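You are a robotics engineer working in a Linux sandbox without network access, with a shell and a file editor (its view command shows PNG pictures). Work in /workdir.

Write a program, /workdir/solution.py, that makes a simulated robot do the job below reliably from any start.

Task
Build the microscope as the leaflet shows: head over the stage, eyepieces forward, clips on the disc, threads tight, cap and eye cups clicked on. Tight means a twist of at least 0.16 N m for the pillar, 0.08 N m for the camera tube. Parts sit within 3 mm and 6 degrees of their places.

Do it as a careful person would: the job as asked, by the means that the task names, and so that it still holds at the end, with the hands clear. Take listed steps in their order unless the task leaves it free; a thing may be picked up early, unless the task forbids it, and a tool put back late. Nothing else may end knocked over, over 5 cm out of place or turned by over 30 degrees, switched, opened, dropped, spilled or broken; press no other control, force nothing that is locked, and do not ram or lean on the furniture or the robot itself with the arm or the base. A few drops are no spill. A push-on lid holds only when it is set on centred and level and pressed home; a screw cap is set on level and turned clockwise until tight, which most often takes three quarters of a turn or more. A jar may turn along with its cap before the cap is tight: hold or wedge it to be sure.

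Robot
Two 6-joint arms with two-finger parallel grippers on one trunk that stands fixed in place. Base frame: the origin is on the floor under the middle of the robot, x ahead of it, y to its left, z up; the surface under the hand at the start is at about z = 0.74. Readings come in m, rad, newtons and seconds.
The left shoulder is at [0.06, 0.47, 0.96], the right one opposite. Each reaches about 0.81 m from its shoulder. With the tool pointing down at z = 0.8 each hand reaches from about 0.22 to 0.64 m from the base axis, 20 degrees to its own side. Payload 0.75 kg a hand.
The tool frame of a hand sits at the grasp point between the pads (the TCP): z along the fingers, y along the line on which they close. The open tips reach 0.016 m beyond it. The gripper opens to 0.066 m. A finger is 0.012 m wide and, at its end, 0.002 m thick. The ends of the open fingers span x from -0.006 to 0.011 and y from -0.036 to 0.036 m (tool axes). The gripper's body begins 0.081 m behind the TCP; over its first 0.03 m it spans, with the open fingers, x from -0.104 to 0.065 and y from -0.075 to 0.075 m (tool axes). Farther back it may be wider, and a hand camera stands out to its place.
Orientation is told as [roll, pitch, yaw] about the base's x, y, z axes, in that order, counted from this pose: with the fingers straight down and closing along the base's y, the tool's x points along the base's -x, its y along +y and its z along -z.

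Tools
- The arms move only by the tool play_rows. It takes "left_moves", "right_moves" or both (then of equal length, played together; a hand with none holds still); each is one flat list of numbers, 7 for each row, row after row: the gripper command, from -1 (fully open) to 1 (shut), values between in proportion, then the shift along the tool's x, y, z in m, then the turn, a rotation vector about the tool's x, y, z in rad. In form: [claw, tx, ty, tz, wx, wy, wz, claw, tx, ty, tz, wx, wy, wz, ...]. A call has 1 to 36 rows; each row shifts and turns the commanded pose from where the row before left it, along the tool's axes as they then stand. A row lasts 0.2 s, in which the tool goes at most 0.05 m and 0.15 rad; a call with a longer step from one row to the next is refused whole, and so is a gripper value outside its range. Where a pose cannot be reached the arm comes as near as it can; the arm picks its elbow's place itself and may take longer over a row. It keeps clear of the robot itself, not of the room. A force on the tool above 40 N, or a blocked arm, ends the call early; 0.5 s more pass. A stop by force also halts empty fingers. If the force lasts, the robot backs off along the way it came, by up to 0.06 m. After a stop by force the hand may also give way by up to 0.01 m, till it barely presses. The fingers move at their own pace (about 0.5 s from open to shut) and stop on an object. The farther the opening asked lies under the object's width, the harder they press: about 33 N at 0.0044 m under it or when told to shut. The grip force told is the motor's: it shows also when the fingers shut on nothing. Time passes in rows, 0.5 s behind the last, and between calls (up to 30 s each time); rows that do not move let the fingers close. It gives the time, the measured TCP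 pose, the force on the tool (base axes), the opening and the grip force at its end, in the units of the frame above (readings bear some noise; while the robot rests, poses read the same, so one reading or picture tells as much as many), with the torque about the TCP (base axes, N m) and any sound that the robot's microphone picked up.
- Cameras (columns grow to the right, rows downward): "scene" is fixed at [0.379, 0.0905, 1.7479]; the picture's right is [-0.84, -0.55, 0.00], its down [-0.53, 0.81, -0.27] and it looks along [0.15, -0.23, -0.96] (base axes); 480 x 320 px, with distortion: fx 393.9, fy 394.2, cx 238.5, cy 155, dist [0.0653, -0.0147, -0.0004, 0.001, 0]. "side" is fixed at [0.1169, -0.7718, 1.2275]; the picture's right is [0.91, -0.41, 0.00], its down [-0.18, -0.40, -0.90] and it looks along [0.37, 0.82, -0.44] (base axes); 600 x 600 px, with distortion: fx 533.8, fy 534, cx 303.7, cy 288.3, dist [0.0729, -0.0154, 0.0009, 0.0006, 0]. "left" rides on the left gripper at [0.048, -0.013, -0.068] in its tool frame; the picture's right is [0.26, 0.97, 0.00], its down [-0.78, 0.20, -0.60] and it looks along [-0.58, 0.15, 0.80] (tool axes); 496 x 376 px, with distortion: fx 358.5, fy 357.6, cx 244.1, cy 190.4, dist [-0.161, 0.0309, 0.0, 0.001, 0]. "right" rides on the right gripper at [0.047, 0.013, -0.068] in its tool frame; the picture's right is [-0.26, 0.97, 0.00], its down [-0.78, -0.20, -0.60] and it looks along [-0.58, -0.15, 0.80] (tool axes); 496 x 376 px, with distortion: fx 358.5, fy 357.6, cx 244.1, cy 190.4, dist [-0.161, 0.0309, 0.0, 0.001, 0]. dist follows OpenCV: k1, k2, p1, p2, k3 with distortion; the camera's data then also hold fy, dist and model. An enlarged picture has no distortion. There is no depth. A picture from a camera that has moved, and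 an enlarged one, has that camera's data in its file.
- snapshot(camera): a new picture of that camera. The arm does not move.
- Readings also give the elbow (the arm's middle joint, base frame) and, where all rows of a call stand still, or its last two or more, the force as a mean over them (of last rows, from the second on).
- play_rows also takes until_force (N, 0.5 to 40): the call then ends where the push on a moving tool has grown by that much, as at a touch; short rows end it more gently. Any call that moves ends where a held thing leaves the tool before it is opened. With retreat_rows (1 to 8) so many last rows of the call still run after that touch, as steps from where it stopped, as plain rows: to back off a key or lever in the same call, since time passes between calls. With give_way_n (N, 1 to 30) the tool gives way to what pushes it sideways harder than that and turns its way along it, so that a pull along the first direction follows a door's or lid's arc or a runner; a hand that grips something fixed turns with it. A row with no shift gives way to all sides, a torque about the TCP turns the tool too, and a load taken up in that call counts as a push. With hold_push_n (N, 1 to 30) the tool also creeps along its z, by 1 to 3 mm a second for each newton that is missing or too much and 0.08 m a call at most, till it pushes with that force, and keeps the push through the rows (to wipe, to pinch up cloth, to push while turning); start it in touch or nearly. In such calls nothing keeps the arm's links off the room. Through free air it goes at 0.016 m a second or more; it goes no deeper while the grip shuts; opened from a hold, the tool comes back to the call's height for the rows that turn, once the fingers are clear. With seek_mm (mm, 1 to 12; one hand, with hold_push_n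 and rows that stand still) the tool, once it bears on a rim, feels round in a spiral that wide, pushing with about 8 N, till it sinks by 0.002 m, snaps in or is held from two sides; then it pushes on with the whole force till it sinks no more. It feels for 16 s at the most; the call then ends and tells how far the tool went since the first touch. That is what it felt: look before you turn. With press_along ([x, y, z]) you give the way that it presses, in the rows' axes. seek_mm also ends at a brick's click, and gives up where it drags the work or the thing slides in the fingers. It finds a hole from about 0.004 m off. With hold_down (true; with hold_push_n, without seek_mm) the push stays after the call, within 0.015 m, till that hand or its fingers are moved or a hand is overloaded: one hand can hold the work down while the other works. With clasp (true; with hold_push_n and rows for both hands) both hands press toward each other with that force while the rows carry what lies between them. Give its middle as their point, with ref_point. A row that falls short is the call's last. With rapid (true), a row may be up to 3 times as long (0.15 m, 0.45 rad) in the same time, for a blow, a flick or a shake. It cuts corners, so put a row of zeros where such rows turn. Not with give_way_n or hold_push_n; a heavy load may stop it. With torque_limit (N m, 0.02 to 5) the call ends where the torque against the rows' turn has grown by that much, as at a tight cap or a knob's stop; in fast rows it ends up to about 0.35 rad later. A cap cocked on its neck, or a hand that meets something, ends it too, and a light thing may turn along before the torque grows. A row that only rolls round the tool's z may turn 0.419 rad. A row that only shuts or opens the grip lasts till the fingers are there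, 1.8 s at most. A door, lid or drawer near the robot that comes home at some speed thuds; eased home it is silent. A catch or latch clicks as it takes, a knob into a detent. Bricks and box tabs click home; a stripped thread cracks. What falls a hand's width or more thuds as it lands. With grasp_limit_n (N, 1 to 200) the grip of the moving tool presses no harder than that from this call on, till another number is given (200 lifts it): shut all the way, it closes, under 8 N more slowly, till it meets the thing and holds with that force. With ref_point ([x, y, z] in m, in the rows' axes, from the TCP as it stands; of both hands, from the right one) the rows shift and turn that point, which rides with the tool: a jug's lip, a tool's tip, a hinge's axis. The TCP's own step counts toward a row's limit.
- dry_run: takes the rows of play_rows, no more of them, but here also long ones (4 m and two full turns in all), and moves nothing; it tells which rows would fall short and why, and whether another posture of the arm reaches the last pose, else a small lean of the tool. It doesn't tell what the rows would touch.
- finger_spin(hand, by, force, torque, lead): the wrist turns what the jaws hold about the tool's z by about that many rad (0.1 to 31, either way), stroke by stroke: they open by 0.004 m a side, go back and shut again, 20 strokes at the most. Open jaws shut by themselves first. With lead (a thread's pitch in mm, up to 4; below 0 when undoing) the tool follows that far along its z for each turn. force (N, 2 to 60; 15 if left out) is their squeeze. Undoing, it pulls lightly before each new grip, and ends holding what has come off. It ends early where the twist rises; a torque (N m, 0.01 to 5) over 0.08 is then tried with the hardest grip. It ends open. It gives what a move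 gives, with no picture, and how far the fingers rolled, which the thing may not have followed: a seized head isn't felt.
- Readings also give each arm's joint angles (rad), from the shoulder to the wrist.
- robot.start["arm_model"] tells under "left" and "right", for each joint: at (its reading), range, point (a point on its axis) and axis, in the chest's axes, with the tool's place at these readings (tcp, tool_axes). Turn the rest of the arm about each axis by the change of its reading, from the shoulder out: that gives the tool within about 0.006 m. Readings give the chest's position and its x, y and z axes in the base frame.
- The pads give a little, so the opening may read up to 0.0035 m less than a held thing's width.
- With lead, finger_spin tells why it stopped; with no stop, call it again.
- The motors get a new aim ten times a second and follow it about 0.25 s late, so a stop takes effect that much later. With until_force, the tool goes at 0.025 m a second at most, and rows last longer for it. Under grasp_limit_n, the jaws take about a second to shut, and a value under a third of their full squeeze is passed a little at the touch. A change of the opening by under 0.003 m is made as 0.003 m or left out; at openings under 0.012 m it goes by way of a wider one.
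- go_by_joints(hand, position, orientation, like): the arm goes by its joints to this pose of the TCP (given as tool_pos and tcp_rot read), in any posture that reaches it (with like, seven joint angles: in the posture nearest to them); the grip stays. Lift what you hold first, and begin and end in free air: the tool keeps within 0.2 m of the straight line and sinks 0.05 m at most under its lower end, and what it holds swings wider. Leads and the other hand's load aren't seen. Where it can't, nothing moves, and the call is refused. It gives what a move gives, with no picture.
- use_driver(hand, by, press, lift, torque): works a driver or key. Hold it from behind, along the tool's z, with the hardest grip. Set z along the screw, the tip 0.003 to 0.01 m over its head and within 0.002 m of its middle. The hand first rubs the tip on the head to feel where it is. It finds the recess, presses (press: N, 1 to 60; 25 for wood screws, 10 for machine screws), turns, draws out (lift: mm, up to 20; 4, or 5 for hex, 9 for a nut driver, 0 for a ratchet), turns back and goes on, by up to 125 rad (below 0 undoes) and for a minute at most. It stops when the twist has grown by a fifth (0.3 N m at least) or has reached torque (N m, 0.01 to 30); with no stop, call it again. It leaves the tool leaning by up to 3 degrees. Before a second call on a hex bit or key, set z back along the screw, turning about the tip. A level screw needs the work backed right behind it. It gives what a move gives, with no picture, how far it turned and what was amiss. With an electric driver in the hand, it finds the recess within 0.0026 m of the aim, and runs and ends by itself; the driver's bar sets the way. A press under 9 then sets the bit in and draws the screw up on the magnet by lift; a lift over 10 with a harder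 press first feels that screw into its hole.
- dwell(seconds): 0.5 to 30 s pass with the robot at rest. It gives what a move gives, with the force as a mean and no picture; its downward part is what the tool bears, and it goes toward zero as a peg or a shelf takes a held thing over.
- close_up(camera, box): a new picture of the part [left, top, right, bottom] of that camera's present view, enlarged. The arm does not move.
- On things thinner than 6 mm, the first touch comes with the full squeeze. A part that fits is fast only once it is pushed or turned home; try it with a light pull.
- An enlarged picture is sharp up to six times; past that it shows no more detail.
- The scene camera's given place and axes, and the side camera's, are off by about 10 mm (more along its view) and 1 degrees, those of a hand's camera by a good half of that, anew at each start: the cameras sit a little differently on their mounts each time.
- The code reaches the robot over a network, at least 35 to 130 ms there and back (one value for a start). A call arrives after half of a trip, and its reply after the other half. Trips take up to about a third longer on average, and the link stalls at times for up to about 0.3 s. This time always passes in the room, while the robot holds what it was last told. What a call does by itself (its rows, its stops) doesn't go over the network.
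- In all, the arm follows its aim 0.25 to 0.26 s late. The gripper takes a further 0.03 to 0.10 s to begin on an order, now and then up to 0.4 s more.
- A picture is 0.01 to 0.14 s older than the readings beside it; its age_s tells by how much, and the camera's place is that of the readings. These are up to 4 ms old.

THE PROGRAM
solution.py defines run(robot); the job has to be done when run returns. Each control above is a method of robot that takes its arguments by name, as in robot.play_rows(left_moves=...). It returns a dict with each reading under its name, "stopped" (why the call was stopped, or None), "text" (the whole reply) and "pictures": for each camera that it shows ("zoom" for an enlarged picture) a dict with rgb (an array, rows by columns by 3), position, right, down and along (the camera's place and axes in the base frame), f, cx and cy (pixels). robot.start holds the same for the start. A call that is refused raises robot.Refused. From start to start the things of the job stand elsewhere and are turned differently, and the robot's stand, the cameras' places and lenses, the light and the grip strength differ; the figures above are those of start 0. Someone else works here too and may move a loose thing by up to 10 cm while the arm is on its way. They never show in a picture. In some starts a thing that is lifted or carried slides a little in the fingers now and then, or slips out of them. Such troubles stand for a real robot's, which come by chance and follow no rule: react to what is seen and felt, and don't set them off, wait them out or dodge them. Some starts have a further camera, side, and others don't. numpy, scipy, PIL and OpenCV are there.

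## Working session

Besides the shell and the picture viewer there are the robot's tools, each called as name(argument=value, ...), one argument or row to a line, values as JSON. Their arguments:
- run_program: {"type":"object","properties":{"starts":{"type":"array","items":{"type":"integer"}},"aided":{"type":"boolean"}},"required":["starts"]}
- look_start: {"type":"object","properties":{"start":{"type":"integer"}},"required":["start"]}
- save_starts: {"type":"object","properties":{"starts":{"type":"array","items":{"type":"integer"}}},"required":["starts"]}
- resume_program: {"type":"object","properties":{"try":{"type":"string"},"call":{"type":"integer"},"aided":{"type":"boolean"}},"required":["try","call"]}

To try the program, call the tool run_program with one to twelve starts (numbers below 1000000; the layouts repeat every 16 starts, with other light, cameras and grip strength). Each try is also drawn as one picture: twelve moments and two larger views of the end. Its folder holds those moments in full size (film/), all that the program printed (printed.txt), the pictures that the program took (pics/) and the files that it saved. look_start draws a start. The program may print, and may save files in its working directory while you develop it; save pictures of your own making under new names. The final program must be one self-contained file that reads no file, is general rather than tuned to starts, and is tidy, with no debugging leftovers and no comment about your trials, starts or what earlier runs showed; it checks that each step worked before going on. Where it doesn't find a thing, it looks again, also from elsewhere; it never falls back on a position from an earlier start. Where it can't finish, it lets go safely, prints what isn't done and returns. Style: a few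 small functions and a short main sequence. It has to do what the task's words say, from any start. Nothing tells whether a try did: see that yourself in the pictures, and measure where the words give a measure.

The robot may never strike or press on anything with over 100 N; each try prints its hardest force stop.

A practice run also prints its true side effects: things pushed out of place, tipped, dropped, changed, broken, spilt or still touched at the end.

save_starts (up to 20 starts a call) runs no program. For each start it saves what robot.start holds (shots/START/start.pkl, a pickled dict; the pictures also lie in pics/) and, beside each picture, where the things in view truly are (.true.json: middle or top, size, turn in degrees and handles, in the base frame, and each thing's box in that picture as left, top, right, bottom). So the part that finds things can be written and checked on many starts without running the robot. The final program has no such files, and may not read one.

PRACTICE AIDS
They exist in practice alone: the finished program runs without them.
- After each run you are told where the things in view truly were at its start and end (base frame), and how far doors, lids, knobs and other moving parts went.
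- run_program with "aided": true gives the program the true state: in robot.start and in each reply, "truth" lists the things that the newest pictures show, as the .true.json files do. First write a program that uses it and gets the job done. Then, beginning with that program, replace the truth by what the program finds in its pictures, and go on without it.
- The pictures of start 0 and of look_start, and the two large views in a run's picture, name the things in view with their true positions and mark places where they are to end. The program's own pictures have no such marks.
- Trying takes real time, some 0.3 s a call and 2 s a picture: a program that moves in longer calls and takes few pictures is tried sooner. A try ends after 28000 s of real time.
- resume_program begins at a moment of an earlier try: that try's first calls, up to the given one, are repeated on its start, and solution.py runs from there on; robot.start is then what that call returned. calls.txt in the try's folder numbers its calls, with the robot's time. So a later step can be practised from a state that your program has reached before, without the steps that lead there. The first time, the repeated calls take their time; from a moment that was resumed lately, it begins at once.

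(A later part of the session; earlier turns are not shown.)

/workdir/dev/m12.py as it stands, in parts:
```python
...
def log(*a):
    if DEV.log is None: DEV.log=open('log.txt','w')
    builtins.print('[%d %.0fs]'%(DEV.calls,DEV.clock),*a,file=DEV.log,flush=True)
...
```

View /workdir/pics/a.png

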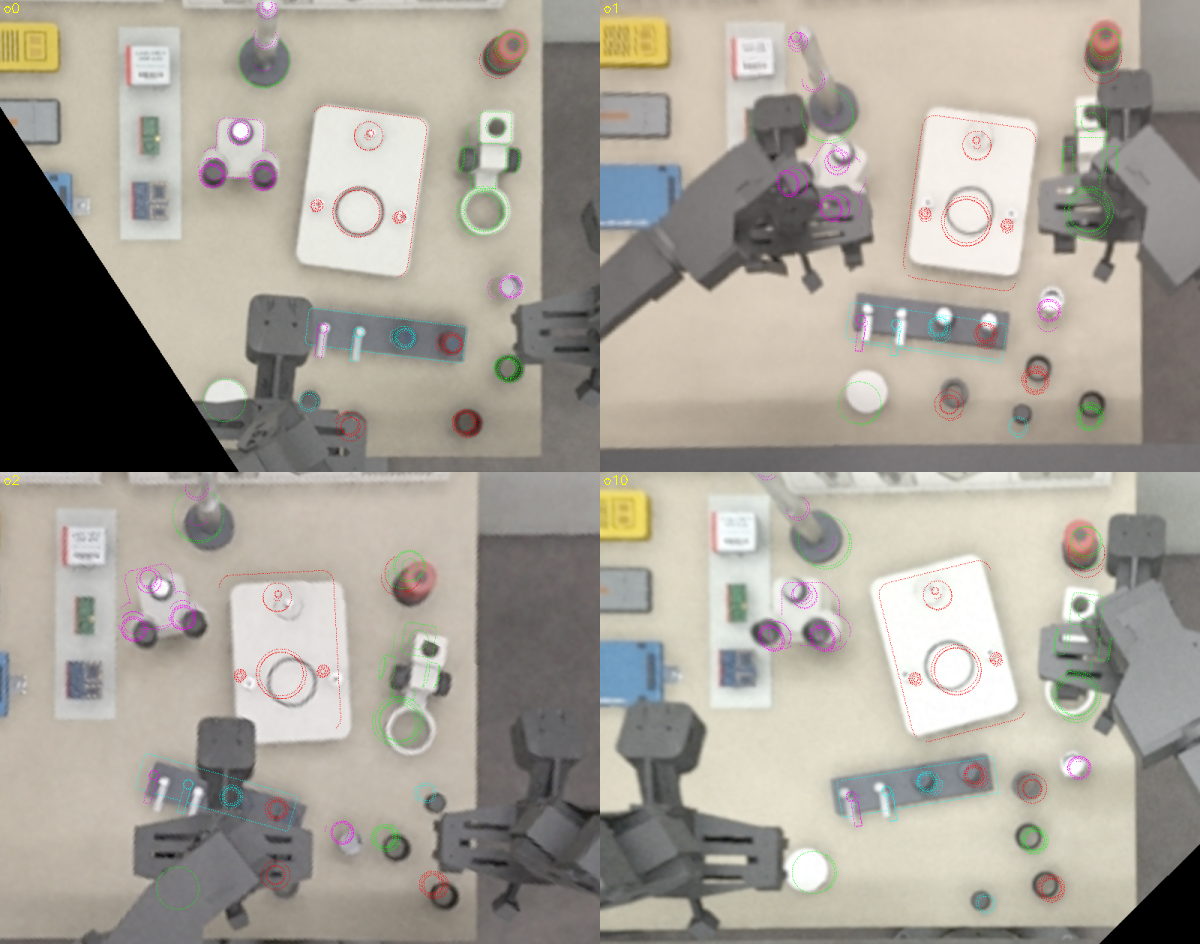

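run_program(
  starts=[16,17,18,19,20,21,22,23,24,25,26,31],
  aided=true,
)

```text
start 16: the program ran to its end; ended at 532 s after 441 calls; force stops 0; side effects: none; picture: runs/049_start16/film.png
truly, at the start (base frame, m): microscope base middle [0.542, -0.057, 0.759], turned -98.0 degrees; stage disc middle [0.267, 0.121, 0.744], turned -103.0 degrees; stage clip middle [0.347, -0.005, 0.759], turned 173.0 degrees; stage clip middle [0.342, -0.051, 0.759], turned 173.0 degrees; stop collar middle [0.233, -0.045, 0.747], turned -81.0 degrees; focus arm middle [0.561, -0.221, 0.766], turned -92.0 degrees; microscope head middle [0.575, 0.101, 0.8], turned -93.0 degrees; eyepiece middle [0.351, -0.11, 0.765], turned -97.0 degrees; eyepiece middle [0.343, -0.17, 0.765], turned -97.0 degrees; microscope camera middle [0.72, -0.243, 0.767], turned -67.0 degrees; pillar middle [0.717, 0.069, 0.837], turned -96.0 degrees; pillar cap middle [0.266, 0.01, 0.748], turned -94.0 degrees; eye cup middle [0.237, -0.198, 0.748], turned -116.0 degrees; eye cup middle [0.309, -0.253, 0.748], turned -84.0 degrees; camera tube middle [0.416, -0.245, 0.762], turned -88.0 degrees; eyepiece rest middle [0.353, -0.091, 0.748], turned -97.0 degrees
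truly, at the end (base frame, m): microscope base middle [0.542, -0.057, 0.759], turned -98.0 degrees; stage disc middle [0.515, -0.053, 0.766], turned -143.0 degrees; stage clip middle [0.519, -0.013, 0.774], turned -102.0 degrees; stage clip middle [0.439, -0.186, 0.746], turned 179.0 degrees; stop collar middle [0.233, -0.045, 0.747], turned -81.0 degrees; focus arm middle [0.561, -0.221, 0.766], turned -92.0 degrees; microscope head middle [0.575, 0.101, 0.8], turned -93.0 degrees; eyepiece middle [0.35, -0.113, 0.765], turned -97.0 degrees; eyepiece middle [0.343, -0.172, 0.765], turned -97.0 degrees; microscope camera middle [0.72, -0.243, 0.767], turned -67.0 degrees; pillar middle [0.717, 0.069, 0.837], turned -96.0 degrees; pillar cap middle [0.266, 0.01, 0.748], turned -94.0 degrees; eye cup middle [0.237, -0.198, 0.748], turned -116.0 degrees; eye cup middle [0.309, -0.253, 0.748], turned -84.0 degrees; camera tube middle [0.416, -0.245, 0.762], turned -88.0 degrees; pot lid middle [0.475, 0.75, 0.744], turned -90.0 degrees

start 17: the program ran to its end; ended at 518 s after 409 calls; force stops 0; side effects: rug board right was pushed out of place; picture: runs/049_start17/film.png
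truly, at the start (base frame, m): microscope base middle [0.524, -0.073, 0.759], turned -98.0 degrees; stage disc middle [0.261, 0.073, 0.744], turned -101.0 degrees; stage clip middle [0.35, 0.07, 0.759], turned 172.0 degrees; stage clip middle [0.344, 0.024, 0.759], turned 172.0 degrees; stop collar middle [0.258, -0.046, 0.747], turned -76.0 degrees; focus arm middle [0.556, -0.23, 0.766], turned -90.0 degrees; microscope head middle [0.52, 0.101, 0.8], turned -120.0 degrees; eyepiece middle [0.352, -0.035, 0.765], turned -98.0 degrees; eyepiece middle [0.344, -0.095, 0.765], turned -98.0 degrees; microscope camera middle [0.713, -0.249, 0.767], turned -106.0 degrees; pillar middle [0.643, 0.116, 0.837], turned -65.0 degrees; pillar cap middle [0.229, -0.137, 0.748], turned -74.0 degrees; eye cup middle [0.29, -0.16, 0.748], turned -97.0 degrees; eye cup middle [0.242, -0.232, 0.748], turned -103.0 degrees; camera tube middle [0.373, -0.177, 0.762], turned -86.0 degrees; eyepiece rest middle [0.354, -0.016, 0.748], turned -98.0 degrees
truly, at the end (base frame, m): microscope base middle [0.524, -0.073, 0.759], turned -98.0 degrees; stage disc middle [0.496, -0.069, 0.766], turned -158.0 degrees; stage clip middle [0.505, -0.033, 0.779], turned -97.0 degrees; stage clip middle [0.49, -0.109, 0.774], turned 83.0 degrees; stop collar middle [0.258, -0.046, 0.747], turned -76.0 degrees; focus arm middle [0.556, -0.23, 0.766], turned -90.0 degrees; microscope head middle [0.52, 0.101, 0.8], turned -120.0 degrees; eyepiece middle [0.352, -0.035, 0.765], turned -98.0 degrees; eyepiece middle [0.344, -0.095, 0.765], turned -98.0 degrees; microscope camera middle [0.713, -0.249, 0.767], turned -106.0 degrees; pillar middle [0.285, 0.189, 0.758], turned 151.0 degrees;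 pillar cap middle [0.229, -0.137, 0.748], turned -74.0 degrees; eye cup middle [0.29, -0.16, 0.748], turned -97.0 degrees; eye cup middle [0.242, -0.232, 0.748], turned -103.0 degrees; camera tube middle [0.373, -0.177, 0.762], turned -86.0 degrees; pot lid middle [0.475, 0.75, 0.744], turned -90.0 degrees

start 18: the program ran to its end; ended at 1037 s after 691 calls; force stops 0; side effects: none; picture: runs/049_start18/film.png
truly, at the start (base frame, m): microscope base middle [0.555, 0.049, 0.759], turned -87.0 degrees; stage disc middle [0.246, 0.183, 0.744], turned -77.0 degrees; stage clip middle [0.38, 0.217, 0.759], turned 164.0 degrees; stage clip middle [0.368, 0.173, 0.759], turned 164.0 degrees; stop collar middle [0.264, 0.054, 0.747], turned -88.0 degrees; focus arm middle [0.51, -0.115, 0.766], turned -99.0 degrees; microscope head middle [0.603, 0.208, 0.8], turned -77.0 degrees; eyepiece middle [0.367, 0.113, 0.765], turned -106.0 degrees; eyepiece middle [0.351, 0.055, 0.765], turned -106.0 degrees; microscope camera middle [0.659, -0.112, 0.767], turned -71.0 degrees; pillar middle [0.74, 0.156, 0.837], turned -89.0 degrees; pillar cap middle [0.372, -0.144, 0.748], turned -69.0 degrees; eye cup middle [0.251, -0.154, 0.748], turned -62.0 degrees; eye cup middle [0.313, -0.091, 0.748], turned -84.0 degrees; camera tube middle [0.321, -0.028, 0.762], turned -119.0 degrees; eyepiece rest middle [0.373, 0.132, 0.748], turned -106.0 degrees
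truly, at the end (base frame, m): microscope base middle [0.556, 0.049, 0.759], turned -87.0 degrees; stage disc middle [0.528, 0.047, 0.766], turned 105.0 degrees; stage clip middle [0.526, 0.087, 0.774], turned -87.0 degrees; stage clip middle [0.531, 0.007, 0.774], turned 89.0 degrees; stop collar middle [0.628, 0.052, 0.859], turned 19.0 degrees; focus arm middle [0.51, -0.115, 0.766], turned -99.0 degrees; microscope head middle [0.603, 0.208, 0.8], turned -77.0 degrees; eyepiece middle [0.368, 0.112, 0.765], turned -107.0 degrees; eyepiece middle [0.351, 0.055, 0.765], turned -107.0 degrees; microscope camera middle [0.659, -0.112, 0.767], turned -71.0 degrees; pillar middle [0.628, 0.052, 0.856], turned -56.0 degrees; pillar cap middle [0.372, -0.144, 0.748], turned -69.0 degrees; eye cup middle [0.251, -0.154, 0.748], turned -62.0 degrees; eye cup middle [0.313, -0.091, 0.748], turned -84.0 degrees; camera tube middle [0.321, -0.028, 0.762], turned -119.0 degrees; main camera middle [0.508, 0.726, 0.754], turned -90.0 degrees

start 19: the program ran to its end; ended at 1693 s after 1176 calls; force stops 0; side effects: none; picture: runs/049_start19/film.png
truly, at the start (base frame, m): microscope base middle [0.508, -0.062, 0.759], turned -101.0 degrees; stage disc middle [0.287, 0.139, 0.744], turned -108.0 degrees; stage clip middle [0.328, 0.02, 0.759], turned 177.0 degrees; stage clip middle [0.326, -0.026, 0.759], turned 177.0 degrees; stop collar middle [0.26, -0.063, 0.747], turned -106.0 degrees; focus arm middle [0.534, -0.22, 0.766], turned -100.0 degrees; microscope head middle [0.537, 0.109, 0.8], turned -91.0 degrees; eyepiece middle [0.338, -0.085, 0.765], turned -93.0 degrees; eyepiece middle [0.335, -0.145, 0.765], turned -93.0 degrees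; microscope camera middle [0.7, -0.177, 0.767], turned -55.0 degrees; pillar middle [0.717, 0.062, 0.837], turned -106.0 degrees; pillar cap middle [0.234, -0.138, 0.748], turned -85.0 degrees; eye cup middle [0.237, -0.234, 0.748], turned -80.0 degrees; eye cup middle [0.295, -0.246, 0.748], turned -91.0 degrees; camera tube middle [0.408, -0.259, 0.762], turned -84.0 degrees; eyepiece rest middle [0.34, -0.065, 0.748], turned -93.0 degrees
truly, at the end (base frame, m): microscope base middle [0.509, -0.061, 0.759], turned -100.0 degrees; stage disc middle [0.481, -0.055, 0.766], turned -115.0 degrees; stage clip middle [0.49, -0.016, 0.774], turned -95.0 degrees; stage clip middle [0.474, -0.095, 0.774], turned 80.0 degrees; stop collar middle [0.579, -0.074, 0.859], turned 141.0 degrees; focus arm middle [0.524, -0.064, 0.891], turned -100.0 degrees; microscope head middle [0.47, -0.054, 0.895], turned -102.0 degrees; eyepiece middle [0.442, -0.018, 0.949], turned -28.0 degrees; eyepiece middle [0.337, -0.141, 0.77], turned -104.0 degrees; microscope camera middle [0.495, -0.059, 0.978], turned -100.0 degrees; pillar middle [0.579, -0.074, 0.856], turned -90.0 degrees; pillar cap middle [0.579, -0.074, 0.946], turned 113.0 degrees; eye cup middle [0.237, -0.234, 0.748], turned -80.0 degrees; eye cup middle [0.295, -0.246, 0.748], turned -91.0 degrees; camera tube middle [0.495, -0.06, 0.949], turned 168.0 degrees; pot lid middle [0.475, 0.75, 0.744], turned -90.0 degrees

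start 20: the program ran to its end; ended at 1168 s after 901 calls; force stops 0; side effects: none; picture: runs/049_start20/film.png
truly, at the start (base frame, m): microscope base middle [0.507, -0.052, 0.759], turned -94.0 degrees; stage disc middle [0.266, 0.066, 0.744], turned -88.0 degrees; stage clip middle [0.339, 0.054, 0.759], turned 174.0 degrees; stage clip middle [0.335, 0.008, 0.759], turned 174.0 degrees; stop collar middle [0.266, -0.06, 0.747], turned -91.0 degrees; focus arm middle [0.532, -0.208, 0.766], turned -76.0 degrees; microscope head middle [0.523, 0.112, 0.8], turned -93.0 degrees; eyepiece middle [0.345, -0.051, 0.765], turned -96.0 degrees; eyepiece middle [0.339, -0.111, 0.765], turned -96.0 degrees; microscope camera middle [0.656, -0.223, 0.767], turned -93.0 degrees; pillar middle [0.661, 0.095, 0.837], turned -53.0 degrees; pillar cap middle [0.359, -0.184, 0.748], turned -83.0 degrees; eye cup middle [0.239, -0.165, 0.748], turned -67.0 degrees; eye cup middle [0.253, -0.246, 0.748], turned -98.0 degrees; camera tube middle [0.367, -0.259, 0.762], turned -97.0 degrees; eyepiece rest middle [0.347, -0.031, 0.748], turned -96.0 degrees
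truly, at the end (base frame, m): microscope base middle [0.507, -0.052, 0.759], turned -95.0 degrees; stage disc middle [0.479, -0.05, 0.766], turned -139.0 degrees; stage clip middle [0.483, -0.01, 0.774], turned -91.0 degrees; stage clip middle [0.476, -0.09, 0.774], turned 86.0 degrees; stop collar middle [0.579, -0.058, 0.859], turned 175.0 degrees; focus arm middle [0.523, -0.053, 0.891], turned -96.0 degrees; microscope head middle [0.468, -0.047, 0.895], turned -95.0 degrees; eyepiece middle [0.344, -0.051, 0.765], turned -96.0 degrees; eyepiece middle [0.339, -0.111, 0.765], turned -95.0 degrees; microscope camera middle [0.656, -0.223, 0.767], turned -93.0 degrees; pillar middle [0.579, -0.058, 0.856], turned -19.0 degrees; pillar cap middle [0.579, -0.058, 0.946], turned 130.0 degrees; eye cup middle [0.239, -0.165, 0.748], turned -67.0 degrees; eye cup middle [0.253, -0.246, 0.748], turned -98.0 degrees; camera tube middle [0.479, -0.27, 0.755], turned -41.0 degrees; pot lid middle [0.475, 0.75, 0.744], turned -90.0 degrees

start 21: the program ran to its end; ended at 2278 s after 1707 calls; force stops 0; side effects: scope cup is still touched; picture: runs/049_start21/film.png
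truly, at the start (base frame, m): microscope base middle [0.553, -0.079, 0.759], turned -89.0 degrees; stage disc middle [0.267, 0.085, 0.744], turned -102.0 degrees; stage clip middle [0.327, 0.028, 0.759], turned -175.0 degrees; stage clip middle [0.332, -0.017, 0.759], turned -175.0 degrees; stop collar middle [0.236, -0.045, 0.747], turned -109.0 degrees; focus arm middle [0.562, -0.223, 0.766], turned -100.0 degrees; microscope head middle [0.459, 0.081, 0.8], turned -72.0 degrees; eyepiece middle [0.353, -0.074, 0.765], turned -85.0 degrees; eyepiece middle [0.358, -0.134, 0.765], turned -85.0 degrees; microscope camera middle [0.686, -0.232, 0.767], turned -87.0 degrees; pillar middle [0.659, 0.053, 0.837], turned -90.0 degrees; pillar cap middle [0.261, -0.137, 0.748], turned -79.0 degrees; eye cup middle [0.228, -0.203, 0.748], turned -93.0 degrees; eye cup middle [0.293, -0.22, 0.748], turned -70.0 degrees; camera tube middle [0.402, -0.25, 0.762], turned -75.0 degrees; eyepiece rest middle [0.351, -0.054, 0.748], turned -85.0 degrees
truly, at the end (base frame, m): microscope base middle [0.55, -0.078, 0.759], turned -89.0 degrees; stage disc middle [0.522, -0.079, 0.766], turned 136.0 degrees; stage clip middle [0.52, -0.039, 0.774], turned -92.0 degrees; stage clip middle [0.523, -0.119, 0.774], turned 90.0 degrees; focus arm middle [0.566, -0.069, 0.891], turned -98.0 degrees; microscope head middle [0.512, -0.062, 0.895], turned -97.0 degrees; eyepiece middle [0.481, -0.028, 0.949], turned -66.0 degrees; eyepiece middle [0.474, -0.088, 0.949], turned -84.0 degrees; microscope camera middle [0.537, -0.065, 0.978], turned -80.0 degrees; pillar middle [0.621, -0.077, 0.856], turned 93.0 degrees; pillar cap middle [0.621, -0.077, 0.946], turned -146.0 degrees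; eye cup middle [0.469, -0.027, 0.968], turned -164.0 degrees; eye cup middle [0.48, -0.11, 1.021], turned -34.0 degrees; camera tube middle [0.537, -0.065, 0.949], turned -139.0 degrees; eyepiece rest middle [0.354, -0.046, 0.748], turned -85.0 degrees; camera rest middle [0.689, -0.23, 0.75], turned -88.0 degrees

start 22: the program ran to its end; ended at 1356 s after 951 calls; force stops 0; side effects: none; picture: runs/049_start22/film.png
truly, at the start (base frame, m): microscope base middle [0.537, -0.032, 0.759], turned -93.0 degrees; stage disc middle [0.33, 0.13, 0.744], turned -80.0 degrees; stage clip middle [0.328, 0.056, 0.759], turned 177.0 degrees; stage clip middle [0.325, 0.01, 0.759], turned 177.0 degrees; stop collar middle [0.242, -0.044, 0.747], turned -101.0 degrees; focus arm middle [0.548, -0.248, 0.766], turned -90.0 degrees; microscope head middle [0.564, 0.115, 0.8], turned -90.0 degrees; eyepiece middle [0.338, -0.049, 0.765], turned -93.0 degrees; eyepiece middle [0.334, -0.109, 0.765], turned -93.0 degrees; microscope camera middle [0.669, -0.257, 0.767], turned -87.0 degrees; pillar middle [0.699, 0.088, 0.837], turned -93.0 degrees; pillar cap middle [0.231, 0.013, 0.748], turned -80.0 degrees; eye cup middle [0.25, -0.149, 0.748], turned -70.0 degrees; eye cup middle [0.253, -0.212, 0.748], turned -64.0 degrees; camera tube middle [0.408, -0.2, 0.762], turned -124.0 degrees; eyepiece rest middle [0.339, -0.029, 0.748], turned -93.0 degrees
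truly, at the end (base frame, m): microscope base middle [0.537, -0.032, 0.759], turned -93.0 degrees; stage disc middle [0.51, -0.031, 0.766], turned -78.0 degrees; stage clip middle [0.511, 0.009, 0.774], turned -96.0 degrees; stage clip middle [0.507, -0.07, 0.774], turned 87.0 degrees; focus arm middle [0.553, -0.033, 0.891], turned -93.0 degrees; microscope head middle [0.237, 0.055, 0.769], turned -85.0 degrees; eyepiece middle [0.37, -0.057, 0.765], turned -108.0 degrees; eyepiece middle [0.347, -0.113, 0.765], turned -111.0 degrees; microscope camera middle [0.669, -0.257, 0.767], turned -87.0 degrees; pillar middle [0.609, -0.036, 0.856], turned -63.0 degrees; pillar cap middle [0.609, -0.036, 0.946], turned 147.0 degrees; eye cup middle [0.25, -0.149, 0.748], turned -70.0 degrees; eye cup middle [0.253, -0.212, 0.748], turned -64.0 degrees; camera tube middle [0.408, -0.2, 0.762], turned -124.0 degrees; eyepiece rest middle [0.376, -0.038, 0.748], turned -111.0 degrees; logic board middle [0.53, 0.22, 0.753], turned -90.0 degrees

start 23: the program ran to its end; ended at 344 s after 245 calls; force stops 0; side effects: scope pillar is still touched; picture: runs/049_start23/film.png
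truly, at the start (base frame, m): microscope base middle [0.486, -0.08, 0.759], turned -91.0 degrees; stage disc middle [0.271, 0.138, 0.744], turned -119.0 degrees; stage clip middle [0.324, 0.03, 0.759], turned 180.0 degrees; stage clip middle [0.324, -0.016, 0.759], turned -180.0 degrees; stop collar middle [0.237, -0.048, 0.747], turned -93.0 degrees; focus arm middle [0.534, -0.235, 0.766], turned -93.0 degrees; microscope head middle [0.544, 0.064, 0.8], turned -84.0 degrees; eyepiece middle [0.34, -0.074, 0.765], turned -90.0 degrees; eyepiece middle [0.34, -0.134, 0.765], turned -90.0 degrees; microscope camera middle [0.678, -0.151, 0.767], turned -72.0 degrees; pillar middle [0.671, 0.012, 0.837], turned -106.0 degrees; pillar cap middle [0.225, -0.135, 0.748], turned -100.0 degrees; eye cup middle [0.233, -0.195, 0.748], turned -98.0 degrees; eye cup middle [0.331, -0.239, 0.748], turned -68.0 degrees; camera tube middle [0.417, -0.198, 0.762], turned -85.0 degrees; eyepiece rest middle [0.34, -0.054, 0.748], turned -90.0 degrees
truly, at the end (base frame, m): microscope base middle [0.486, -0.08, 0.759], turned -91.0 degrees; stage disc middle [0.458, -0.079, 0.766], turned -136.0 degrees; stage clip middle [0.458, -0.04, 0.774], turned -92.0 degrees; stage clip middle [0.457, -0.12, 0.774], turned 89.0 degrees; stop collar middle [0.237, -0.048, 0.747], turned -93.0 degrees; focus arm middle [0.534, -0.235, 0.766], turned -93.0 degrees; microscope head middle [0.544, 0.064, 0.8], turned -84.0 degrees; eyepiece middle [0.34, -0.075, 0.765], turned -90.0 degrees; eyepiece middle [0.34, -0.135, 0.765], turned -90.0 degrees; microscope camera middle [0.678, -0.151, 0.767], turned -72.0 degrees; pillar middle [0.67, 0.012, 0.837], turned -106.0 degrees; pillar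 cap middle [0.225, -0.135, 0.748], turned -100.0 degrees; eye cup middle [0.233, -0.195, 0.748], turned -98.0 degrees; eye cup middle [0.331, -0.239, 0.748], turned -68.0 degrees; camera tube middle [0.417, -0.198, 0.762], turned -85.0 degrees; pillar rest middle [0.67, 0.012, 0.75], turned -106.0 degrees

start 24: the program ran to its end; ended at 540 s after 364 calls; force stops 0; side effects: none; picture: runs/049_start24/film.png
truly, at the start (base frame, m): microscope base middle [0.551, -0.048, 0.759], turned -82.0 degrees; stage disc middle [0.283, 0.117, 0.744], turned -61.0 degrees; stage clip middle [0.351, 0.002, 0.759], turned -178.0 degrees; stage clip middle [0.353, -0.044, 0.759], turned -178.0 degrees; stop collar middle [0.305, -0.122, 0.747], turned -83.0 degrees; focus arm middle [0.53, -0.219, 0.766], turned -77.0 degrees; microscope head middle [0.542, 0.112, 0.8], turned -86.0 degrees; eyepiece middle [0.371, -0.102, 0.765], turned -88.0 degrees; eyepiece middle [0.373, -0.162, 0.765], turned -88.0 degrees; microscope camera middle [0.654, -0.198, 0.767], turned -90.0 degrees; pillar middle [0.708, 0.123, 0.837], turned -92.0 degrees; pillar cap middle [0.248, -0.052, 0.748], turned -85.0 degrees; eye cup middle [0.25, -0.202, 0.748], turned -108.0 degrees; eye cup middle [0.324, -0.254, 0.748], turned -100.0 degrees; camera tube middle [0.398, -0.258, 0.762], turned -97.0 degrees; eyepiece rest middle [0.37, -0.082, 0.748], turned -88.0 degrees
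truly, at the end (base frame, m): microscope base middle [0.552, -0.048, 0.759], turned -82.0 degrees; stage disc middle [0.524, -0.051, 0.766], turned -157.0 degrees; stage clip middle [0.518, -0.011, 0.774], turned -82.0 degrees; stage clip middle [0.529, -0.091, 0.774], turned 98.0 degrees; stop collar middle [0.305, -0.122, 0.747], turned -83.0 degrees; focus arm middle [0.53, -0.219, 0.766], turned -77.0 degrees; microscope head middle [0.542, 0.112, 0.8], turned -86.0 degrees; eyepiece middle [0.371, -0.101, 0.765], turned -88.0 degrees; eyepiece middle [0.373, -0.161, 0.765], turned -88.0 degrees; microscope camera middle [0.654, -0.198, 0.767], turned -90.0 degrees; pillar middle [0.623, -0.038, 0.861], turned -67.0 degrees; pillar cap middle [0.248, -0.052, 0.748], turned -85.0 degrees; eye cup middle [0.25, -0.202, 0.748], turned -108.0 degrees; eye cup middle [0.324, -0.254, 0.748], turned -100.0 degrees; camera tube middle [0.398, -0.258, 0.762], turned -97.0 degrees; camera rest middle [0.654, -0.198, 0.75], turned -90.0 degrees

start 25: the program ran to its end; ended at 385 s after 246 calls; force stops 0; side effects: scope pillar is still touched; picture: runs/049_start25/film.png
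truly, at the start (base frame, m): microscope base middle [0.543, -0.036, 0.759], turned -85.0 degrees; stage disc middle [0.282, 0.118, 0.744], turned -92.0 degrees; stage clip middle [0.35, 0.051, 0.759], turned -180.0 degrees; stage clip middle [0.35, 0.005, 0.759], turned -180.0 degrees; stop collar middle [0.236, -0.047, 0.747], turned -88.0 degrees; focus arm middle [0.511, -0.233, 0.766], turned -93.0 degrees; microscope head middle [0.581, 0.111, 0.8], turned -91.0 degrees; eyepiece middle [0.366, -0.053, 0.765], turned -90.0 degrees; eyepiece middle [0.366, -0.113, 0.765], turned -90.0 degrees; microscope camera middle [0.714, -0.235, 0.767], turned -79.0 degrees; pillar middle [0.729, 0.084, 0.837], turned -96.0 degrees; pillar cap middle [0.236, 0.012, 0.748], turned -106.0 degrees; eye cup middle [0.257, -0.251, 0.748], turned -92.0 degrees; eye cup middle [0.38, -0.181, 0.748], turned -102.0 degrees; camera tube middle [0.374, -0.238, 0.762], turned -87.0 degrees; eyepiece rest middle [0.366, -0.033, 0.748], turned -90.0 degrees
truly, at the end (base frame, m): microscope base middle [0.543, -0.036, 0.759], turned -85.0 degrees; stage disc middle [0.515, -0.038, 0.766], turned -114.0 degrees; stage clip middle [0.512, 0.001, 0.774], turned -87.0 degrees; stage clip middle [0.519, -0.079, 0.774], turned 94.0 degrees; stop collar middle [0.236, -0.047, 0.747], turned -88.0 degrees; focus arm middle [0.511, -0.233, 0.766], turned -93.0 degrees; microscope head middle [0.581, 0.111, 0.8], turned -91.0 degrees; eyepiece middle [0.367, -0.053, 0.765], turned -90.0 degrees; eyepiece middle [0.367, -0.113, 0.765], turned -90.0 degrees; microscope camera middle [0.714, -0.235, 0.767], turned -79.0 degrees; pillar middle [0.726, 0.084, 0.837], turned -96.0 degrees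; pillar cap middle [0.236, 0.012, 0.748], turned -106.0 degrees; eye cup middle [0.257, -0.251, 0.748], turned -92.0 degrees; eye cup middle [0.38, -0.181, 0.748], turned -102.0 degrees; camera tube middle [0.374, -0.238, 0.762], turned -87.0 degrees; pillar rest middle [0.725, 0.085, 0.75], turned -96.0 degrees

start 26: the program ran to its end; ended at 497 s after 318 calls; force stops 0; side effects: none; picture: runs/049_start26/film.png
truly, at the start (base frame, m): microscope base middle [0.557, -0.052, 0.759], turned -76.0 degrees; stage disc middle [0.266, 0.133, 0.744], turned -76.0 degrees; stage clip middle [0.349, 0.074, 0.759], turned -171.0 degrees; stage clip middle [0.356, 0.028, 0.759], turned -171.0 degrees; stop collar middle [0.376, -0.157, 0.747], turned -92.0 degrees; focus arm middle [0.542, -0.221, 0.766], turned -98.0 degrees; microscope head middle [0.574, 0.113, 0.8], turned -90.0 degrees; eyepiece middle [0.381, -0.026, 0.765], turned -81.0 degrees; eyepiece middle [0.39, -0.086, 0.765], turned -81.0 degrees; microscope camera middle [0.684, -0.228, 0.767], turned -108.0 degrees; pillar middle [0.705, 0.119, 0.837], turned -91.0 degrees; pillar cap middle [0.225, -0.096, 0.748], turned -93.0 degrees; eye cup middle [0.245, -0.182, 0.748], turned -76.0 degrees; eye cup middle [0.308, -0.16, 0.748], turned -77.0 degrees; camera tube middle [0.399, -0.219, 0.762], turned -91.0 degrees; eyepiece rest middle [0.378, -0.007, 0.748], turned -81.0 degrees
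truly, at the end (base frame, m): microscope base middle [0.557, -0.052, 0.759], turned -76.0 degrees; stage disc middle [0.531, -0.059, 0.766], turned -121.0 degrees; stage clip middle [0.52, -0.02, 0.774], turned -77.0 degrees; stage clip middle [0.542, -0.097, 0.774], turned 98.0 degrees; stop collar middle [0.376, -0.157, 0.747], turned -92.0 degrees; focus arm middle [0.542, -0.221, 0.766], turned -98.0 degrees; microscope head middle [0.507, 0.131, 0.8], turned -71.0 degrees; eyepiece middle [0.382, -0.027, 0.765], turned -81.0 degrees; eyepiece middle [0.391, -0.086, 0.765], turned -81.0 degrees; microscope camera middle [0.684, -0.228, 0.767], turned -108.0 degrees; pillar middle [0.627, -0.034, 0.861], turned -62.0 degrees; pillar cap middle [0.225, -0.096, 0.748], turned -93.0 degrees; eye cup middle [0.245, -0.182, 0.748], turned -76.0 degrees; eye cup middle [0.308, -0.16, 0.748], turned -77.0 degrees; camera tube middle [0.399, -0.219, 0.762], turned -91.0 degrees; eyepiece rest middle [0.378, -0.007, 0.748], turned -81.0 degrees

start 31: the program ran to its end; ended at 367 s after 232 calls; force stops 0; side effects: scope pillar is still touched; picture: runs/049_start31/film.png
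truly, at the start (base frame, m): microscope base middle [0.527, -0.084, 0.759], turned -89.0 degrees; stage disc middle [0.24, 0.029, 0.744], turned -88.0 degrees; stage clip middle [0.327, 0.074, 0.759], turned -173.0 degrees; stage clip middle [0.332, 0.029, 0.759], turned -173.0 degrees; stop collar middle [0.26, -0.07, 0.747], turned -97.0 degrees; focus arm middle [0.511, -0.242, 0.766], turned -93.0 degrees; microscope head middle [0.584, 0.099, 0.8], turned -115.0 degrees; eyepiece middle [0.355, -0.027, 0.765], turned -83.0 degrees; eyepiece middle [0.362, -0.087, 0.765], turned -83.0 degrees; microscope camera middle [0.676, -0.135, 0.767], turned -83.0 degrees; pillar middle [0.712, 0.061, 0.837], turned -85.0 degrees; pillar cap middle [0.26, -0.132, 0.748], turned -81.0 degrees; eye cup middle [0.24, -0.237, 0.748], turned -107.0 degrees; eye cup middle [0.352, -0.259, 0.748], turned -89.0 degrees; camera tube middle [0.335, -0.177, 0.762], turned -120.0 degrees; eyepiece rest middle [0.352, -0.007, 0.748], turned -83.0 degrees
truly, at the end (base frame, m): microscope base middle [0.527, -0.084, 0.759], turned -89.0 degrees; stage disc middle [0.499, -0.084, 0.766], turned -164.0 degrees; stage clip middle [0.499, -0.044, 0.774], turned -89.0 degrees; stage clip middle [0.499, -0.124, 0.774], turned 91.0 degrees; stop collar middle [0.26, -0.07, 0.747], turned -97.0 degrees; focus arm middle [0.511, -0.242, 0.766], turned -93.0 degrees; microscope head middle [0.584, 0.099, 0.8], turned -115.0 degrees; eyepiece middle [0.355, -0.027, 0.765], turned -84.0 degrees; eyepiece middle [0.362, -0.086, 0.765], turned -84.0 degrees; microscope camera middle [0.676, -0.135, 0.767], turned -83.0 degrees; pillar middle [0.711, 0.063, 0.837], turned -84.0 degrees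; pillar cap middle [0.26, -0.132, 0.748], turned -81.0 degrees; eye cup middle [0.24, -0.237, 0.748], turned -107.0 degrees; eye cup middle [0.352, -0.259, 0.748], turned -89.0 degrees; camera tube middle [0.335, -0.177, 0.762], turned -120.0 degrees; pillar rest middle [0.711, 0.063, 0.75], turned -84.0 degrees
```

```bash
cd /workdir; cat > dev/ev.sh <<'E'
#!/bin/bash
# ev.sh run : key events of each start
for d in /workdir/runs/$1*; do echo "## $(basename $d)"; awk '/==== STEP/{s=$0; sub(/.*STEP /,"",s)} /PRINT|MOVED|NOT SEEN|STOPPED|TEXT|Error|Trouble:|Refused|FINISHED|route None/{l=$0; gsub(/  +/," ",l); gsub(/; the commanded.*/,"",l); gsub(/play_rows stopped in /,"",l); if(l!~/heard: snap|^ *(raise|except)/) print "  " substr(l,1,'${2:-120}') " <" s ">"}' $d/log.txt; done
E
bash dev/ev.sh 049
```

```text
## 049_start16
  [51 119s] NOT SEEN rest <stage disc>
  [115 184s] NOT SEEN rest <left stage clip>
  [177 257s] NOT SEEN rest <right stage clip>
  [299 375s] PRINT right stage clip: the clip does not go in <right stage clip>
  [326 412s] MOVED clip [ 412. -183.5 740. ] -> [ 416.5 -179.8 732. ] dyaw -0.3 tilt 13 <right stage clip>
  [326 412s] NOT SEEN rest <right stage clip>
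  [343 436s] PRINT right stage clip: the clip is not in the hand <right stage clip>
  [370 459s] MOVED clip [ 465.2 -172.5 740. ] -> [ 457.3 -174.8 732. ] dyaw -8.1 tilt 13 <right stage clip>
  [370 459s] NOT SEEN rest <right stage clip>
  [432 525s] PRINT right stage clip: the clip is not on its seat <right stage clip>
  [441 531s] MOVED clip [ 506.6 -106.2 763.9] -> [ 454.5 -186.3 738. ] dyaw 97.0 tilt 90 <right stage clip>
   if t['tilt']>20: raise RuntimeError('toppled '+thing.kind) <    log('==== STEP',step.name); carry_out(room,step); checkpoint(room,step.name.replace(' ','_'))>
  RuntimeError: toppled clip <    log('==== STEP',step.name); carry_out(room,step); checkpoint(room,step.name.replace(' ','_'))>
  [441 531s] PRINT CRASH RuntimeError('toppled clip') <    log('==== STEP',step.name); carry_out(room,step); checkpoint(room,step.name.replace(' ','_'))>
## 049_start17
  [51 107s] NOT SEEN rest <stage disc>
  [101 160s] NOT SEEN rest <left stage clip>
  [218 275s] PRINT left stage clip: the clip does not go in <left stage clip>
  [243 302s] MOVED clip [ 318.9 -245.9 740. ] -> [ 326.2 -251. 732. ] dyaw 0.4 tilt 13 <left stage clip>
  [243 302s] NOT SEEN rest <left stage clip>
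  [301 358s] NOT SEEN rest <right stage clip>
  [357 428s] NOT SEEN rest <pillar>
  [383 471s] PRINT pillar: the pillar is not in the hand <pillar>
  [409 517s] MOVED pillar [279. 174.8 740. ] -> [285. 189. 742.] dyaw -5.1 tilt 90 <pillar>
   if t['tilt']>20: raise RuntimeError('toppled '+thing.kind) <    log('==== STEP',step.name); carry_out(room,step); checkpoint(room,step.name.replace(' ','_'))>
  RuntimeError: toppled pillar <    log('==== STEP',step.name); carry_out(room,step); checkpoint(room,step.name.replace(' ','_'))>
  [409 517s] PRINT CRASH RuntimeError('toppled pillar') <    log('==== STEP',step.name); carry_out(room,step); checkpoint(room,step.name.replace(' ','_'))>
## 049_start18
  [49 127s] NOT SEEN rest <stage disc>
  [99 191s] NOT SEEN rest <left stage clip>
  [185 288s] NOT SEEN rest <right stage clip>
  [245 360s] NOT SEEN rest <pillar>
  [262 383s] route None cpu 4.9 <pillar>
  [262 383s] route None cpu 5.1 <pillar>
  [262 383s] route None cpu 4.9 <pillar>
  [262 383s] PRINT pillar: no free way for the left arm <pillar>
  [287 446s] NOT SEEN rest <pillar>
  [304 469s] PRINT pillar: the pillar is not in the hand <pillar>
  [328 495s] NOT SEEN rest <pillar>
  [549 844s] NOT SEEN rest <stop collar>
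  [667 1022s] NOT SEEN rest <focus arm>
  [667 1022s] PRINT focus arm: no hand can bring the arm to its place <focus arm>
  [673 1022s] NOT SEEN rest <focus arm>
  [673 1022s] PRINT focus arm: no hand can bring the arm to its place <focus arm>
  [679 1022s] NOT SEEN rest <focus arm>
  [679 1022s] PRINT focus arm: no hand can bring the arm to its place <focus arm>
  [685 1022s] NOT SEEN rest <focus arm>
  [685 1022s] PRINT focus arm: no hand can bring the arm to its place <focus arm>
  [691 1022s] NOT SEEN rest <focus arm>
  [691 1022s] PRINT focus arm: no hand can bring the arm to its place <focus arm>
  <run_path>.Trouble: the focus arm could not be fitted <    log('==== STEP',step.name); carry_out(room,step); checkpoint(room,step.name.replace(' ','_'))>
  [691 1022s] PRINT CRASH Trouble('the focus arm could not be fitted') <    log('==== STEP',step.name); carry_out(room,step); checkpoint(room,step.name.replace(' ','_'))>
## 049_start19
  [50 122s] NOT SEEN rest <stage disc>
  [102 180s] NOT SEEN rest <left stage clip>
  [185 278s] NOT SEEN rest <right stage clip>
  [243 343s] NOT SEEN rest <pillar>
  [467 678s] NOT SEEN rest <stop collar>
  [548 773s] NOT SEEN rest <focus arm>
  [631 871s] NOT SEEN rest <pillar cap>
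  [694 945s] NOT SEEN rest <head>
  [807 1120s] NOT SEEN rest <camera tube>
  [992 1425s] route None cpu 10.7 <camera tube>
  [992 1425s] route None cpu 13.6 <camera tube>
  [1030 1505s] NOT SEEN rest <camera>
  [1087 1578s] NOT SEEN rest <left eyepiece>
  [1149 1655s] NOT SEEN rest <right eyepiece>
  [1165 1682s] STOPPED row 8 (right hand): the held thing left the tool <right eyepiece>
  [1165 1682s] PRINT right eyepiece: the eyepiece slipped out of the fingers <right eyepiece>
  [1176 1691s] MOVED eyepiece [ 332.8 -149.2 774. ] -> [ 337. -141. 743.] dyaw -85.4 tilt 34 <right eyepiece>
   if t['tilt']>20: raise RuntimeError('toppled '+thing.kind) <    log('==== STEP',step.name); carry_out(room,step); checkpoint(room,step.name.replace(' ','_'))>
  RuntimeError: toppled eyepiece <    log('==== STEP',step.name); carry_out(room,step); checkpoint(room,step.name.replace(' ','_'))>
  [1176 1691s] PRINT CRASH RuntimeError('toppled eyepiece') <    log('==== STEP',step.name); carry_out(room,step); checkpoint(room,step.name.replace(' ','_'))>
## 049_start20
  [52 123s] NOT SEEN rest <stage disc>
  [102 177s] NOT SEEN rest <left stage clip>
  [204 284s] NOT SEEN rest <right stage clip>
  [285 364s] NOT SEEN rest <pillar>
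  [461 637s] NOT SEEN rest <stop collar>
  [546 732s] NOT SEEN rest <focus arm>
  [623 819s] NOT SEEN rest <pillar cap>
  [686 892s] NOT SEEN rest <head>
  [851 1114s] NOT SEEN rest <camera tube>
  [890 1158s] TEXT heard: thud, thud <camera tube>
  [892 1160s] PRINT camera tube: the tube is not on its seat <camera tube>
  [901 1167s] MOVED tube [493.4 -49.1 932.7] -> [ 479. -270. 735.] dyaw 53.9 tilt 90 <camera tube>
   if t['tilt']>20: raise RuntimeError('toppled '+thing.kind) <    log('==== STEP',step.name); carry_out(room,step); checkpoint(room,step.name.replace(' ','_'))>
  RuntimeError: toppled tube <    log('==== STEP',step.name); carry_out(room,step); checkpoint(room,step.name.replace(' ','_'))>
  [901 1167s] PRINT CRASH RuntimeError('toppled tube') <    log('==== STEP',step.name); carry_out(room,step); checkpoint(room,step.name.replace(' ','_'))>
## 049_start21
  [51 126s] NOT SEEN rest <stage disc>
  [104 191s] NOT SEEN rest <left stage clip>
  [174 266s] NOT SEEN rest <right stage clip>
  [239 346s] NOT SEEN rest <pillar>
  [289 435s] PRINT pillar: the pillar is not in the hand <pillar>
  [314 461s] MOVED pillar [ 411.7 -183.9 740. ] -> [ 414. -192. 740.] dyaw -179.8 tilt 0 <pillar>
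  [314 461s] NOT SEEN rest <pillar>
  [498 735s] NOT SEEN rest <stop collar>
  [598 859s] NOT SEEN rest <focus arm>
  [690 963s] NOT SEEN rest <pillar cap>
  [756 1030s] NOT SEEN rest <head>
  [875 1203s] NOT SEEN rest <camera tube>
  [1094 1524s] NOT SEEN rest <camera>
  [1149 1577s] NOT SEEN rest <left eyepiece>
  [1229 1663s] NOT SEEN rest <right eyepiece>
  [1309 1764s] route None cpu 10.0 <right eyepiece>
  [1309 1764s] route None cpu 10.2 <right eyepiece>
  [1315 1803s] route None cpu 8.5 <right eyepiece>
  [1336 1848s] route None cpu 6.3 <right eyepiece>
  [1336 1848s] route None cpu 6.3 <right eyepiece>
  [1350 1881s] NOT SEEN rest <left eye cup>
  [1431 1962s] NOT SEEN rest <right eye cup>
  [1448 1985s] STOPPED row 1 (right hand): the held thing left the tool <right eye cup>
  [1448 1985s] PRINT right eye cup: the cup slipped out of the fingers <right eye cup>
  [1459 1996s] NOT SEEN rest <right eye cup>
  [1477 2026s] STOPPED row 1 (right hand): the held thing left the tool <right eye cup>
  [1477 2026s] PRINT right eye cup: the cup slipped out of the fingers <right eye cup>
  [1488 2035s] MOVED cup [ 295.3 -220.5 748.6] -> [ 296. -219. 740.] dyaw 150.6 tilt 0 <right eye cup>
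  [1488 2035s] NOT SEEN rest <right eye cup>
  [1505 2057s] STOPPED row 2 (right hand): the held thing left the tool <right eye cup>
  [1613 2163s] PRINT right eye cup: the cup does not go in <right eye cup>
  [1638 2192s] NOT SEEN rest <right eye cup>
  [1658 2220s] PRINT right eye cup: the eyepiece is not where it was <right eye cup>
  [1688 2251s] NOT SEEN rest <right eye cup>
  [1707 2278s] PRINT right eye cup: the eyepiece is not where it was <right eye cup>
  <run_path>.Trouble: the right eye cup could not be fitted <    log('==== STEP',step.name); carry_out(room,step); checkpoint(room,step.name.replace(' ','_'))>
  [1707 2278s] PRINT CRASH Trouble('the right eye cup could not be fitted') <    log('==== STEP',step.name); carry_out(room,step); checkpoint(room,step.name.replace(' ','_'))>
## 049_start22
  [53 136s] MOVED head [575.4 115. 740. ] -> [509.4 126.6 740. ] dyaw -2.0 tilt 0 <stage disc>
  [53 136s] NOT SEEN rest <stage disc>
  [106 195s] NOT SEEN rest <left stage clip>
  [221 316s] NOT SEEN rest <right stage clip>
  [280 393s] NOT SEEN rest <pillar>
  [463 680s] NOT SEEN rest <stop collar>
  [516 776s] PRINT stop collar: a place is out of the right arm's reach <stop collar>
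  [540 806s] NOT SEEN rest <stop collar>
  [634 910s] NOT SEEN rest <focus arm>
  [744 1050s] NOT SEEN rest <pillar cap>
  [813 1129s] NOT SEEN rest <head>
  [867 1229s] STOPPED row 6 (right hand): the held thing left the tool <head>
  [867 1229s] PRINT head: the head slipped out of the fingers <head>
  [878 1239s] MOVED head [259.5 37.7 802.1] -> [278.4 35.8 740. ] dyaw -0.0 tilt 0 <head>
  [878 1239s] NOT SEEN rest <head>
  [892 1270s] PRINT head: the fingers did not get round the head <head>
  [902 1281s] NOT SEEN rest <head>
  [917 1307s] PRINT head: the fingers did not get round the head <head>
  [926 1314s] NOT SEEN rest <head>
  [950 1351s] PRINT head: the head is not in the hand <head>
  [951 1355s] STOPPED row 4 (right hand): the held thing left the tool <head>
  [951 1355s] PRINT head: the head slipped out of the fingers <head>
  <run_path>.Trouble: the head could not be fitted <    log('==== STEP',step.name); carry_out(room,step); checkpoint(room,step.name.replace(' ','_'))>
  [951 1355s] PRINT CRASH Trouble('the head could not be fitted') <    log('==== STEP',step.name); carry_out(room,step); checkpoint(room,step.name.replace(' ','_'))>
## 049_start23
  [51 118s] NOT SEEN rest <stage disc>
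  [115 184s] NOT SEEN rest <left stage clip>
  [173 256s] NOT SEEN rest <right stage clip>
  [228 319s] NOT SEEN rest <pillar>
  [245 344s] route None cpu 5.5 <pillar>
  [245 344s] route None cpu 5.4 <pillar>
  [245 344s] route None cpu 5.2 <pillar>
  [245 344s] PRINT pillar: no free way for the right arm <pillar>
  [245 344s] route None cpu 4.7 <pillar>
  [245 344s] route None cpu 4.9 <pillar>
  [245 344s] PRINT pillar: no free way for the right arm <pillar>
  [245 344s] route None cpu 5.0 <pillar>
  [245 344s] route None cpu 5.0 <pillar>
  [245 344s] PRINT pillar: no free way for the right arm <pillar>
  [245 344s] route None cpu 5.0 <pillar>
  [245 344s] route None cpu 5.0 <pillar>
  [245 344s] PRINT pillar: no free way for the right arm <pillar>
  [245 344s] route None cpu 5.0 <pillar>
  [245 344s] route None cpu 4.9 <pillar>
  [245 344s] PRINT pillar: no free way for the right arm <pillar>
  <run_path>.Trouble: the pillar could not be fitted <    log('==== STEP',step.name); carry_out(room,step); checkpoint(room,step.name.replace(' ','_'))>
  [245 344s] PRINT CRASH Trouble('the pillar could not be fitted') <    log('==== STEP',step.name); carry_out(room,step); checkpoint(room,step.name.replace(' ','_'))>
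## 049_start24
  [50 119s] NOT SEEN rest <stage disc>
  [172 244s] NOT SEEN rest <left stage clip>
  [239 322s] NOT SEEN rest <right stage clip>
  [296 396s] NOT SEEN rest <pillar>
  [348 484s] PRINT pillar: the base is not where it was <pillar>
  [352 498s] PRINT pillar: the base is not where it was <pillar>
  [356 512s] PRINT pillar: the base is not where it was <pillar>
  [360 526s] PRINT pillar: the base is not where it was <pillar>
  [364 540s] PRINT pillar: the base is not where it was <pillar>
  <run_path>.Trouble: the pillar could not be fitted <    log('==== STEP',step.name); carry_out(room,step); checkpoint(room,step.name.replace(' ','_'))>
  [364 540s] PRINT CRASH Trouble('the pillar could not be fitted') <    log('==== STEP',step.name); carry_out(room,step); checkpoint(room,step.name.replace(' ','_'))>
## 049_start25
  [50 117s] NOT SEEN rest <stage disc>
  [100 174s] NOT SEEN rest <left stage clip>
  [158 248s] NOT SEEN rest <right stage clip>
  [229 336s] NOT SEEN rest <pillar>
  [246 385s] route None cpu 4.5 <pillar>
  [246 385s] route None cpu 4.5 <pillar>
  [246 385s] PRINT pillar: no free way for the left arm <pillar>
  [246 385s] route None cpu 4.4 <pillar>
  [246 385s] route None cpu 4.7 <pillar>
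  [246 385s] PRINT pillar: no free way for the left arm <pillar>
  [246 385s] route None cpu 4.5 <pillar>
  [246 385s] route None cpu 4.5 <pillar>
  [246 385s] PRINT pillar: no free way for the left arm <pillar>
  [246 385s] route None cpu 4.3 <pillar>
  [246 385s] route None cpu 4.4 <pillar>
  [246 385s] PRINT pillar: no free way for the left arm <pillar>
  [246 385s] route None cpu 4.0 <pillar>
  [246 385s] route None cpu 4.1 <pillar>
  [246 385s] PRINT pillar: no free way for the left arm <pillar>
  <run_path>.Trouble: the pillar could not be fitted <    log('==== STEP',step.name); carry_out(room,step); checkpoint(room,step.name.replace(' ','_'))>
  [246 385s] PRINT CRASH Trouble('the pillar could not be fitted') <    log('==== STEP',step.name); carry_out(room,step); checkpoint(room,step.name.replace(' ','_'))>
## 049_start26
  [52 122s] NOT SEEN rest <stage disc>
  [117 187s] NOT SEEN rest <left stage clip>
  [181 258s] MOVED head [585.4 113. 740. ] -> [517.8 134.7 740. ] dyaw 19.0 tilt 0 <right stage clip>
  [181 258s] NOT SEEN rest <right stage clip>
  [249 338s] NOT SEEN rest <pillar>
  [300 422s] PRINT pillar: the base is not where it was <pillar>
  [305 441s] PRINT pillar: the base is not where it was <pillar>
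  [310 460s] PRINT pillar: the base is not where it was <pillar>
  [314 478s] PRINT pillar: the base is not where it was <pillar>
  [318 497s] PRINT pillar: the base is not where it was <pillar>
  <run_path>.Trouble: the pillar could not be fitted <    log('==== STEP',step.name); carry_out(room,step); checkpoint(room,step.name.replace(' ','_'))>
  [318 497s] PRINT CRASH Trouble('the pillar could not be fitted') <    log('==== STEP',step.name); carry_out(room,step); checkpoint(room,step.name.replace(' ','_'))>
## 049_start31
  [52 121s] NOT SEEN rest <stage disc>
  [104 180s] NOT SEEN rest <left stage clip>
  [160 254s] NOT SEEN rest <right stage clip>
  [215 316s] NOT SEEN rest <pillar>
  [232 367s] route None cpu 4.2 <pillar>
  [232 367s] route None cpu 4.2 <pillar>
  [232 367s] PRINT pillar: no free way for the left arm <pillar>
  [232 367s] route None cpu 4.3 <pillar>
  [232 367s] route None cpu 4.3 <pillar>
  [232 367s] PRINT pillar: no free way for the left arm <pillar>
  [232 367s] route None cpu 4.1 <pillar>
  [232 367s] route None cpu 4.3 <pillar>
  [232 367s] PRINT pillar: no free way for the left arm <pillar>
  [232 367s] route None cpu 4.2 <pillar>
  [232 367s] route None cpu 4.3 <pillar>
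  [232 367s] PRINT pillar: no free way for the left arm <pillar>
  [232 367s] route None cpu 4.2 <pillar>
  [232 367s] PRINT pillar: no free way for the left arm <pillar>
  <run_path>.Trouble: the pillar could not be fitted <    log('==== STEP',step.name); carry_out(room,step); checkpoint(room,step.name.replace(' ','_'))>
  [232 367s] PRINT CRASH Trouble('the pillar could not be fitted') <    log('==== STEP',step.name); carry_out(room,step); checkpoint(room,step.name.replace(' ','_'))>
```

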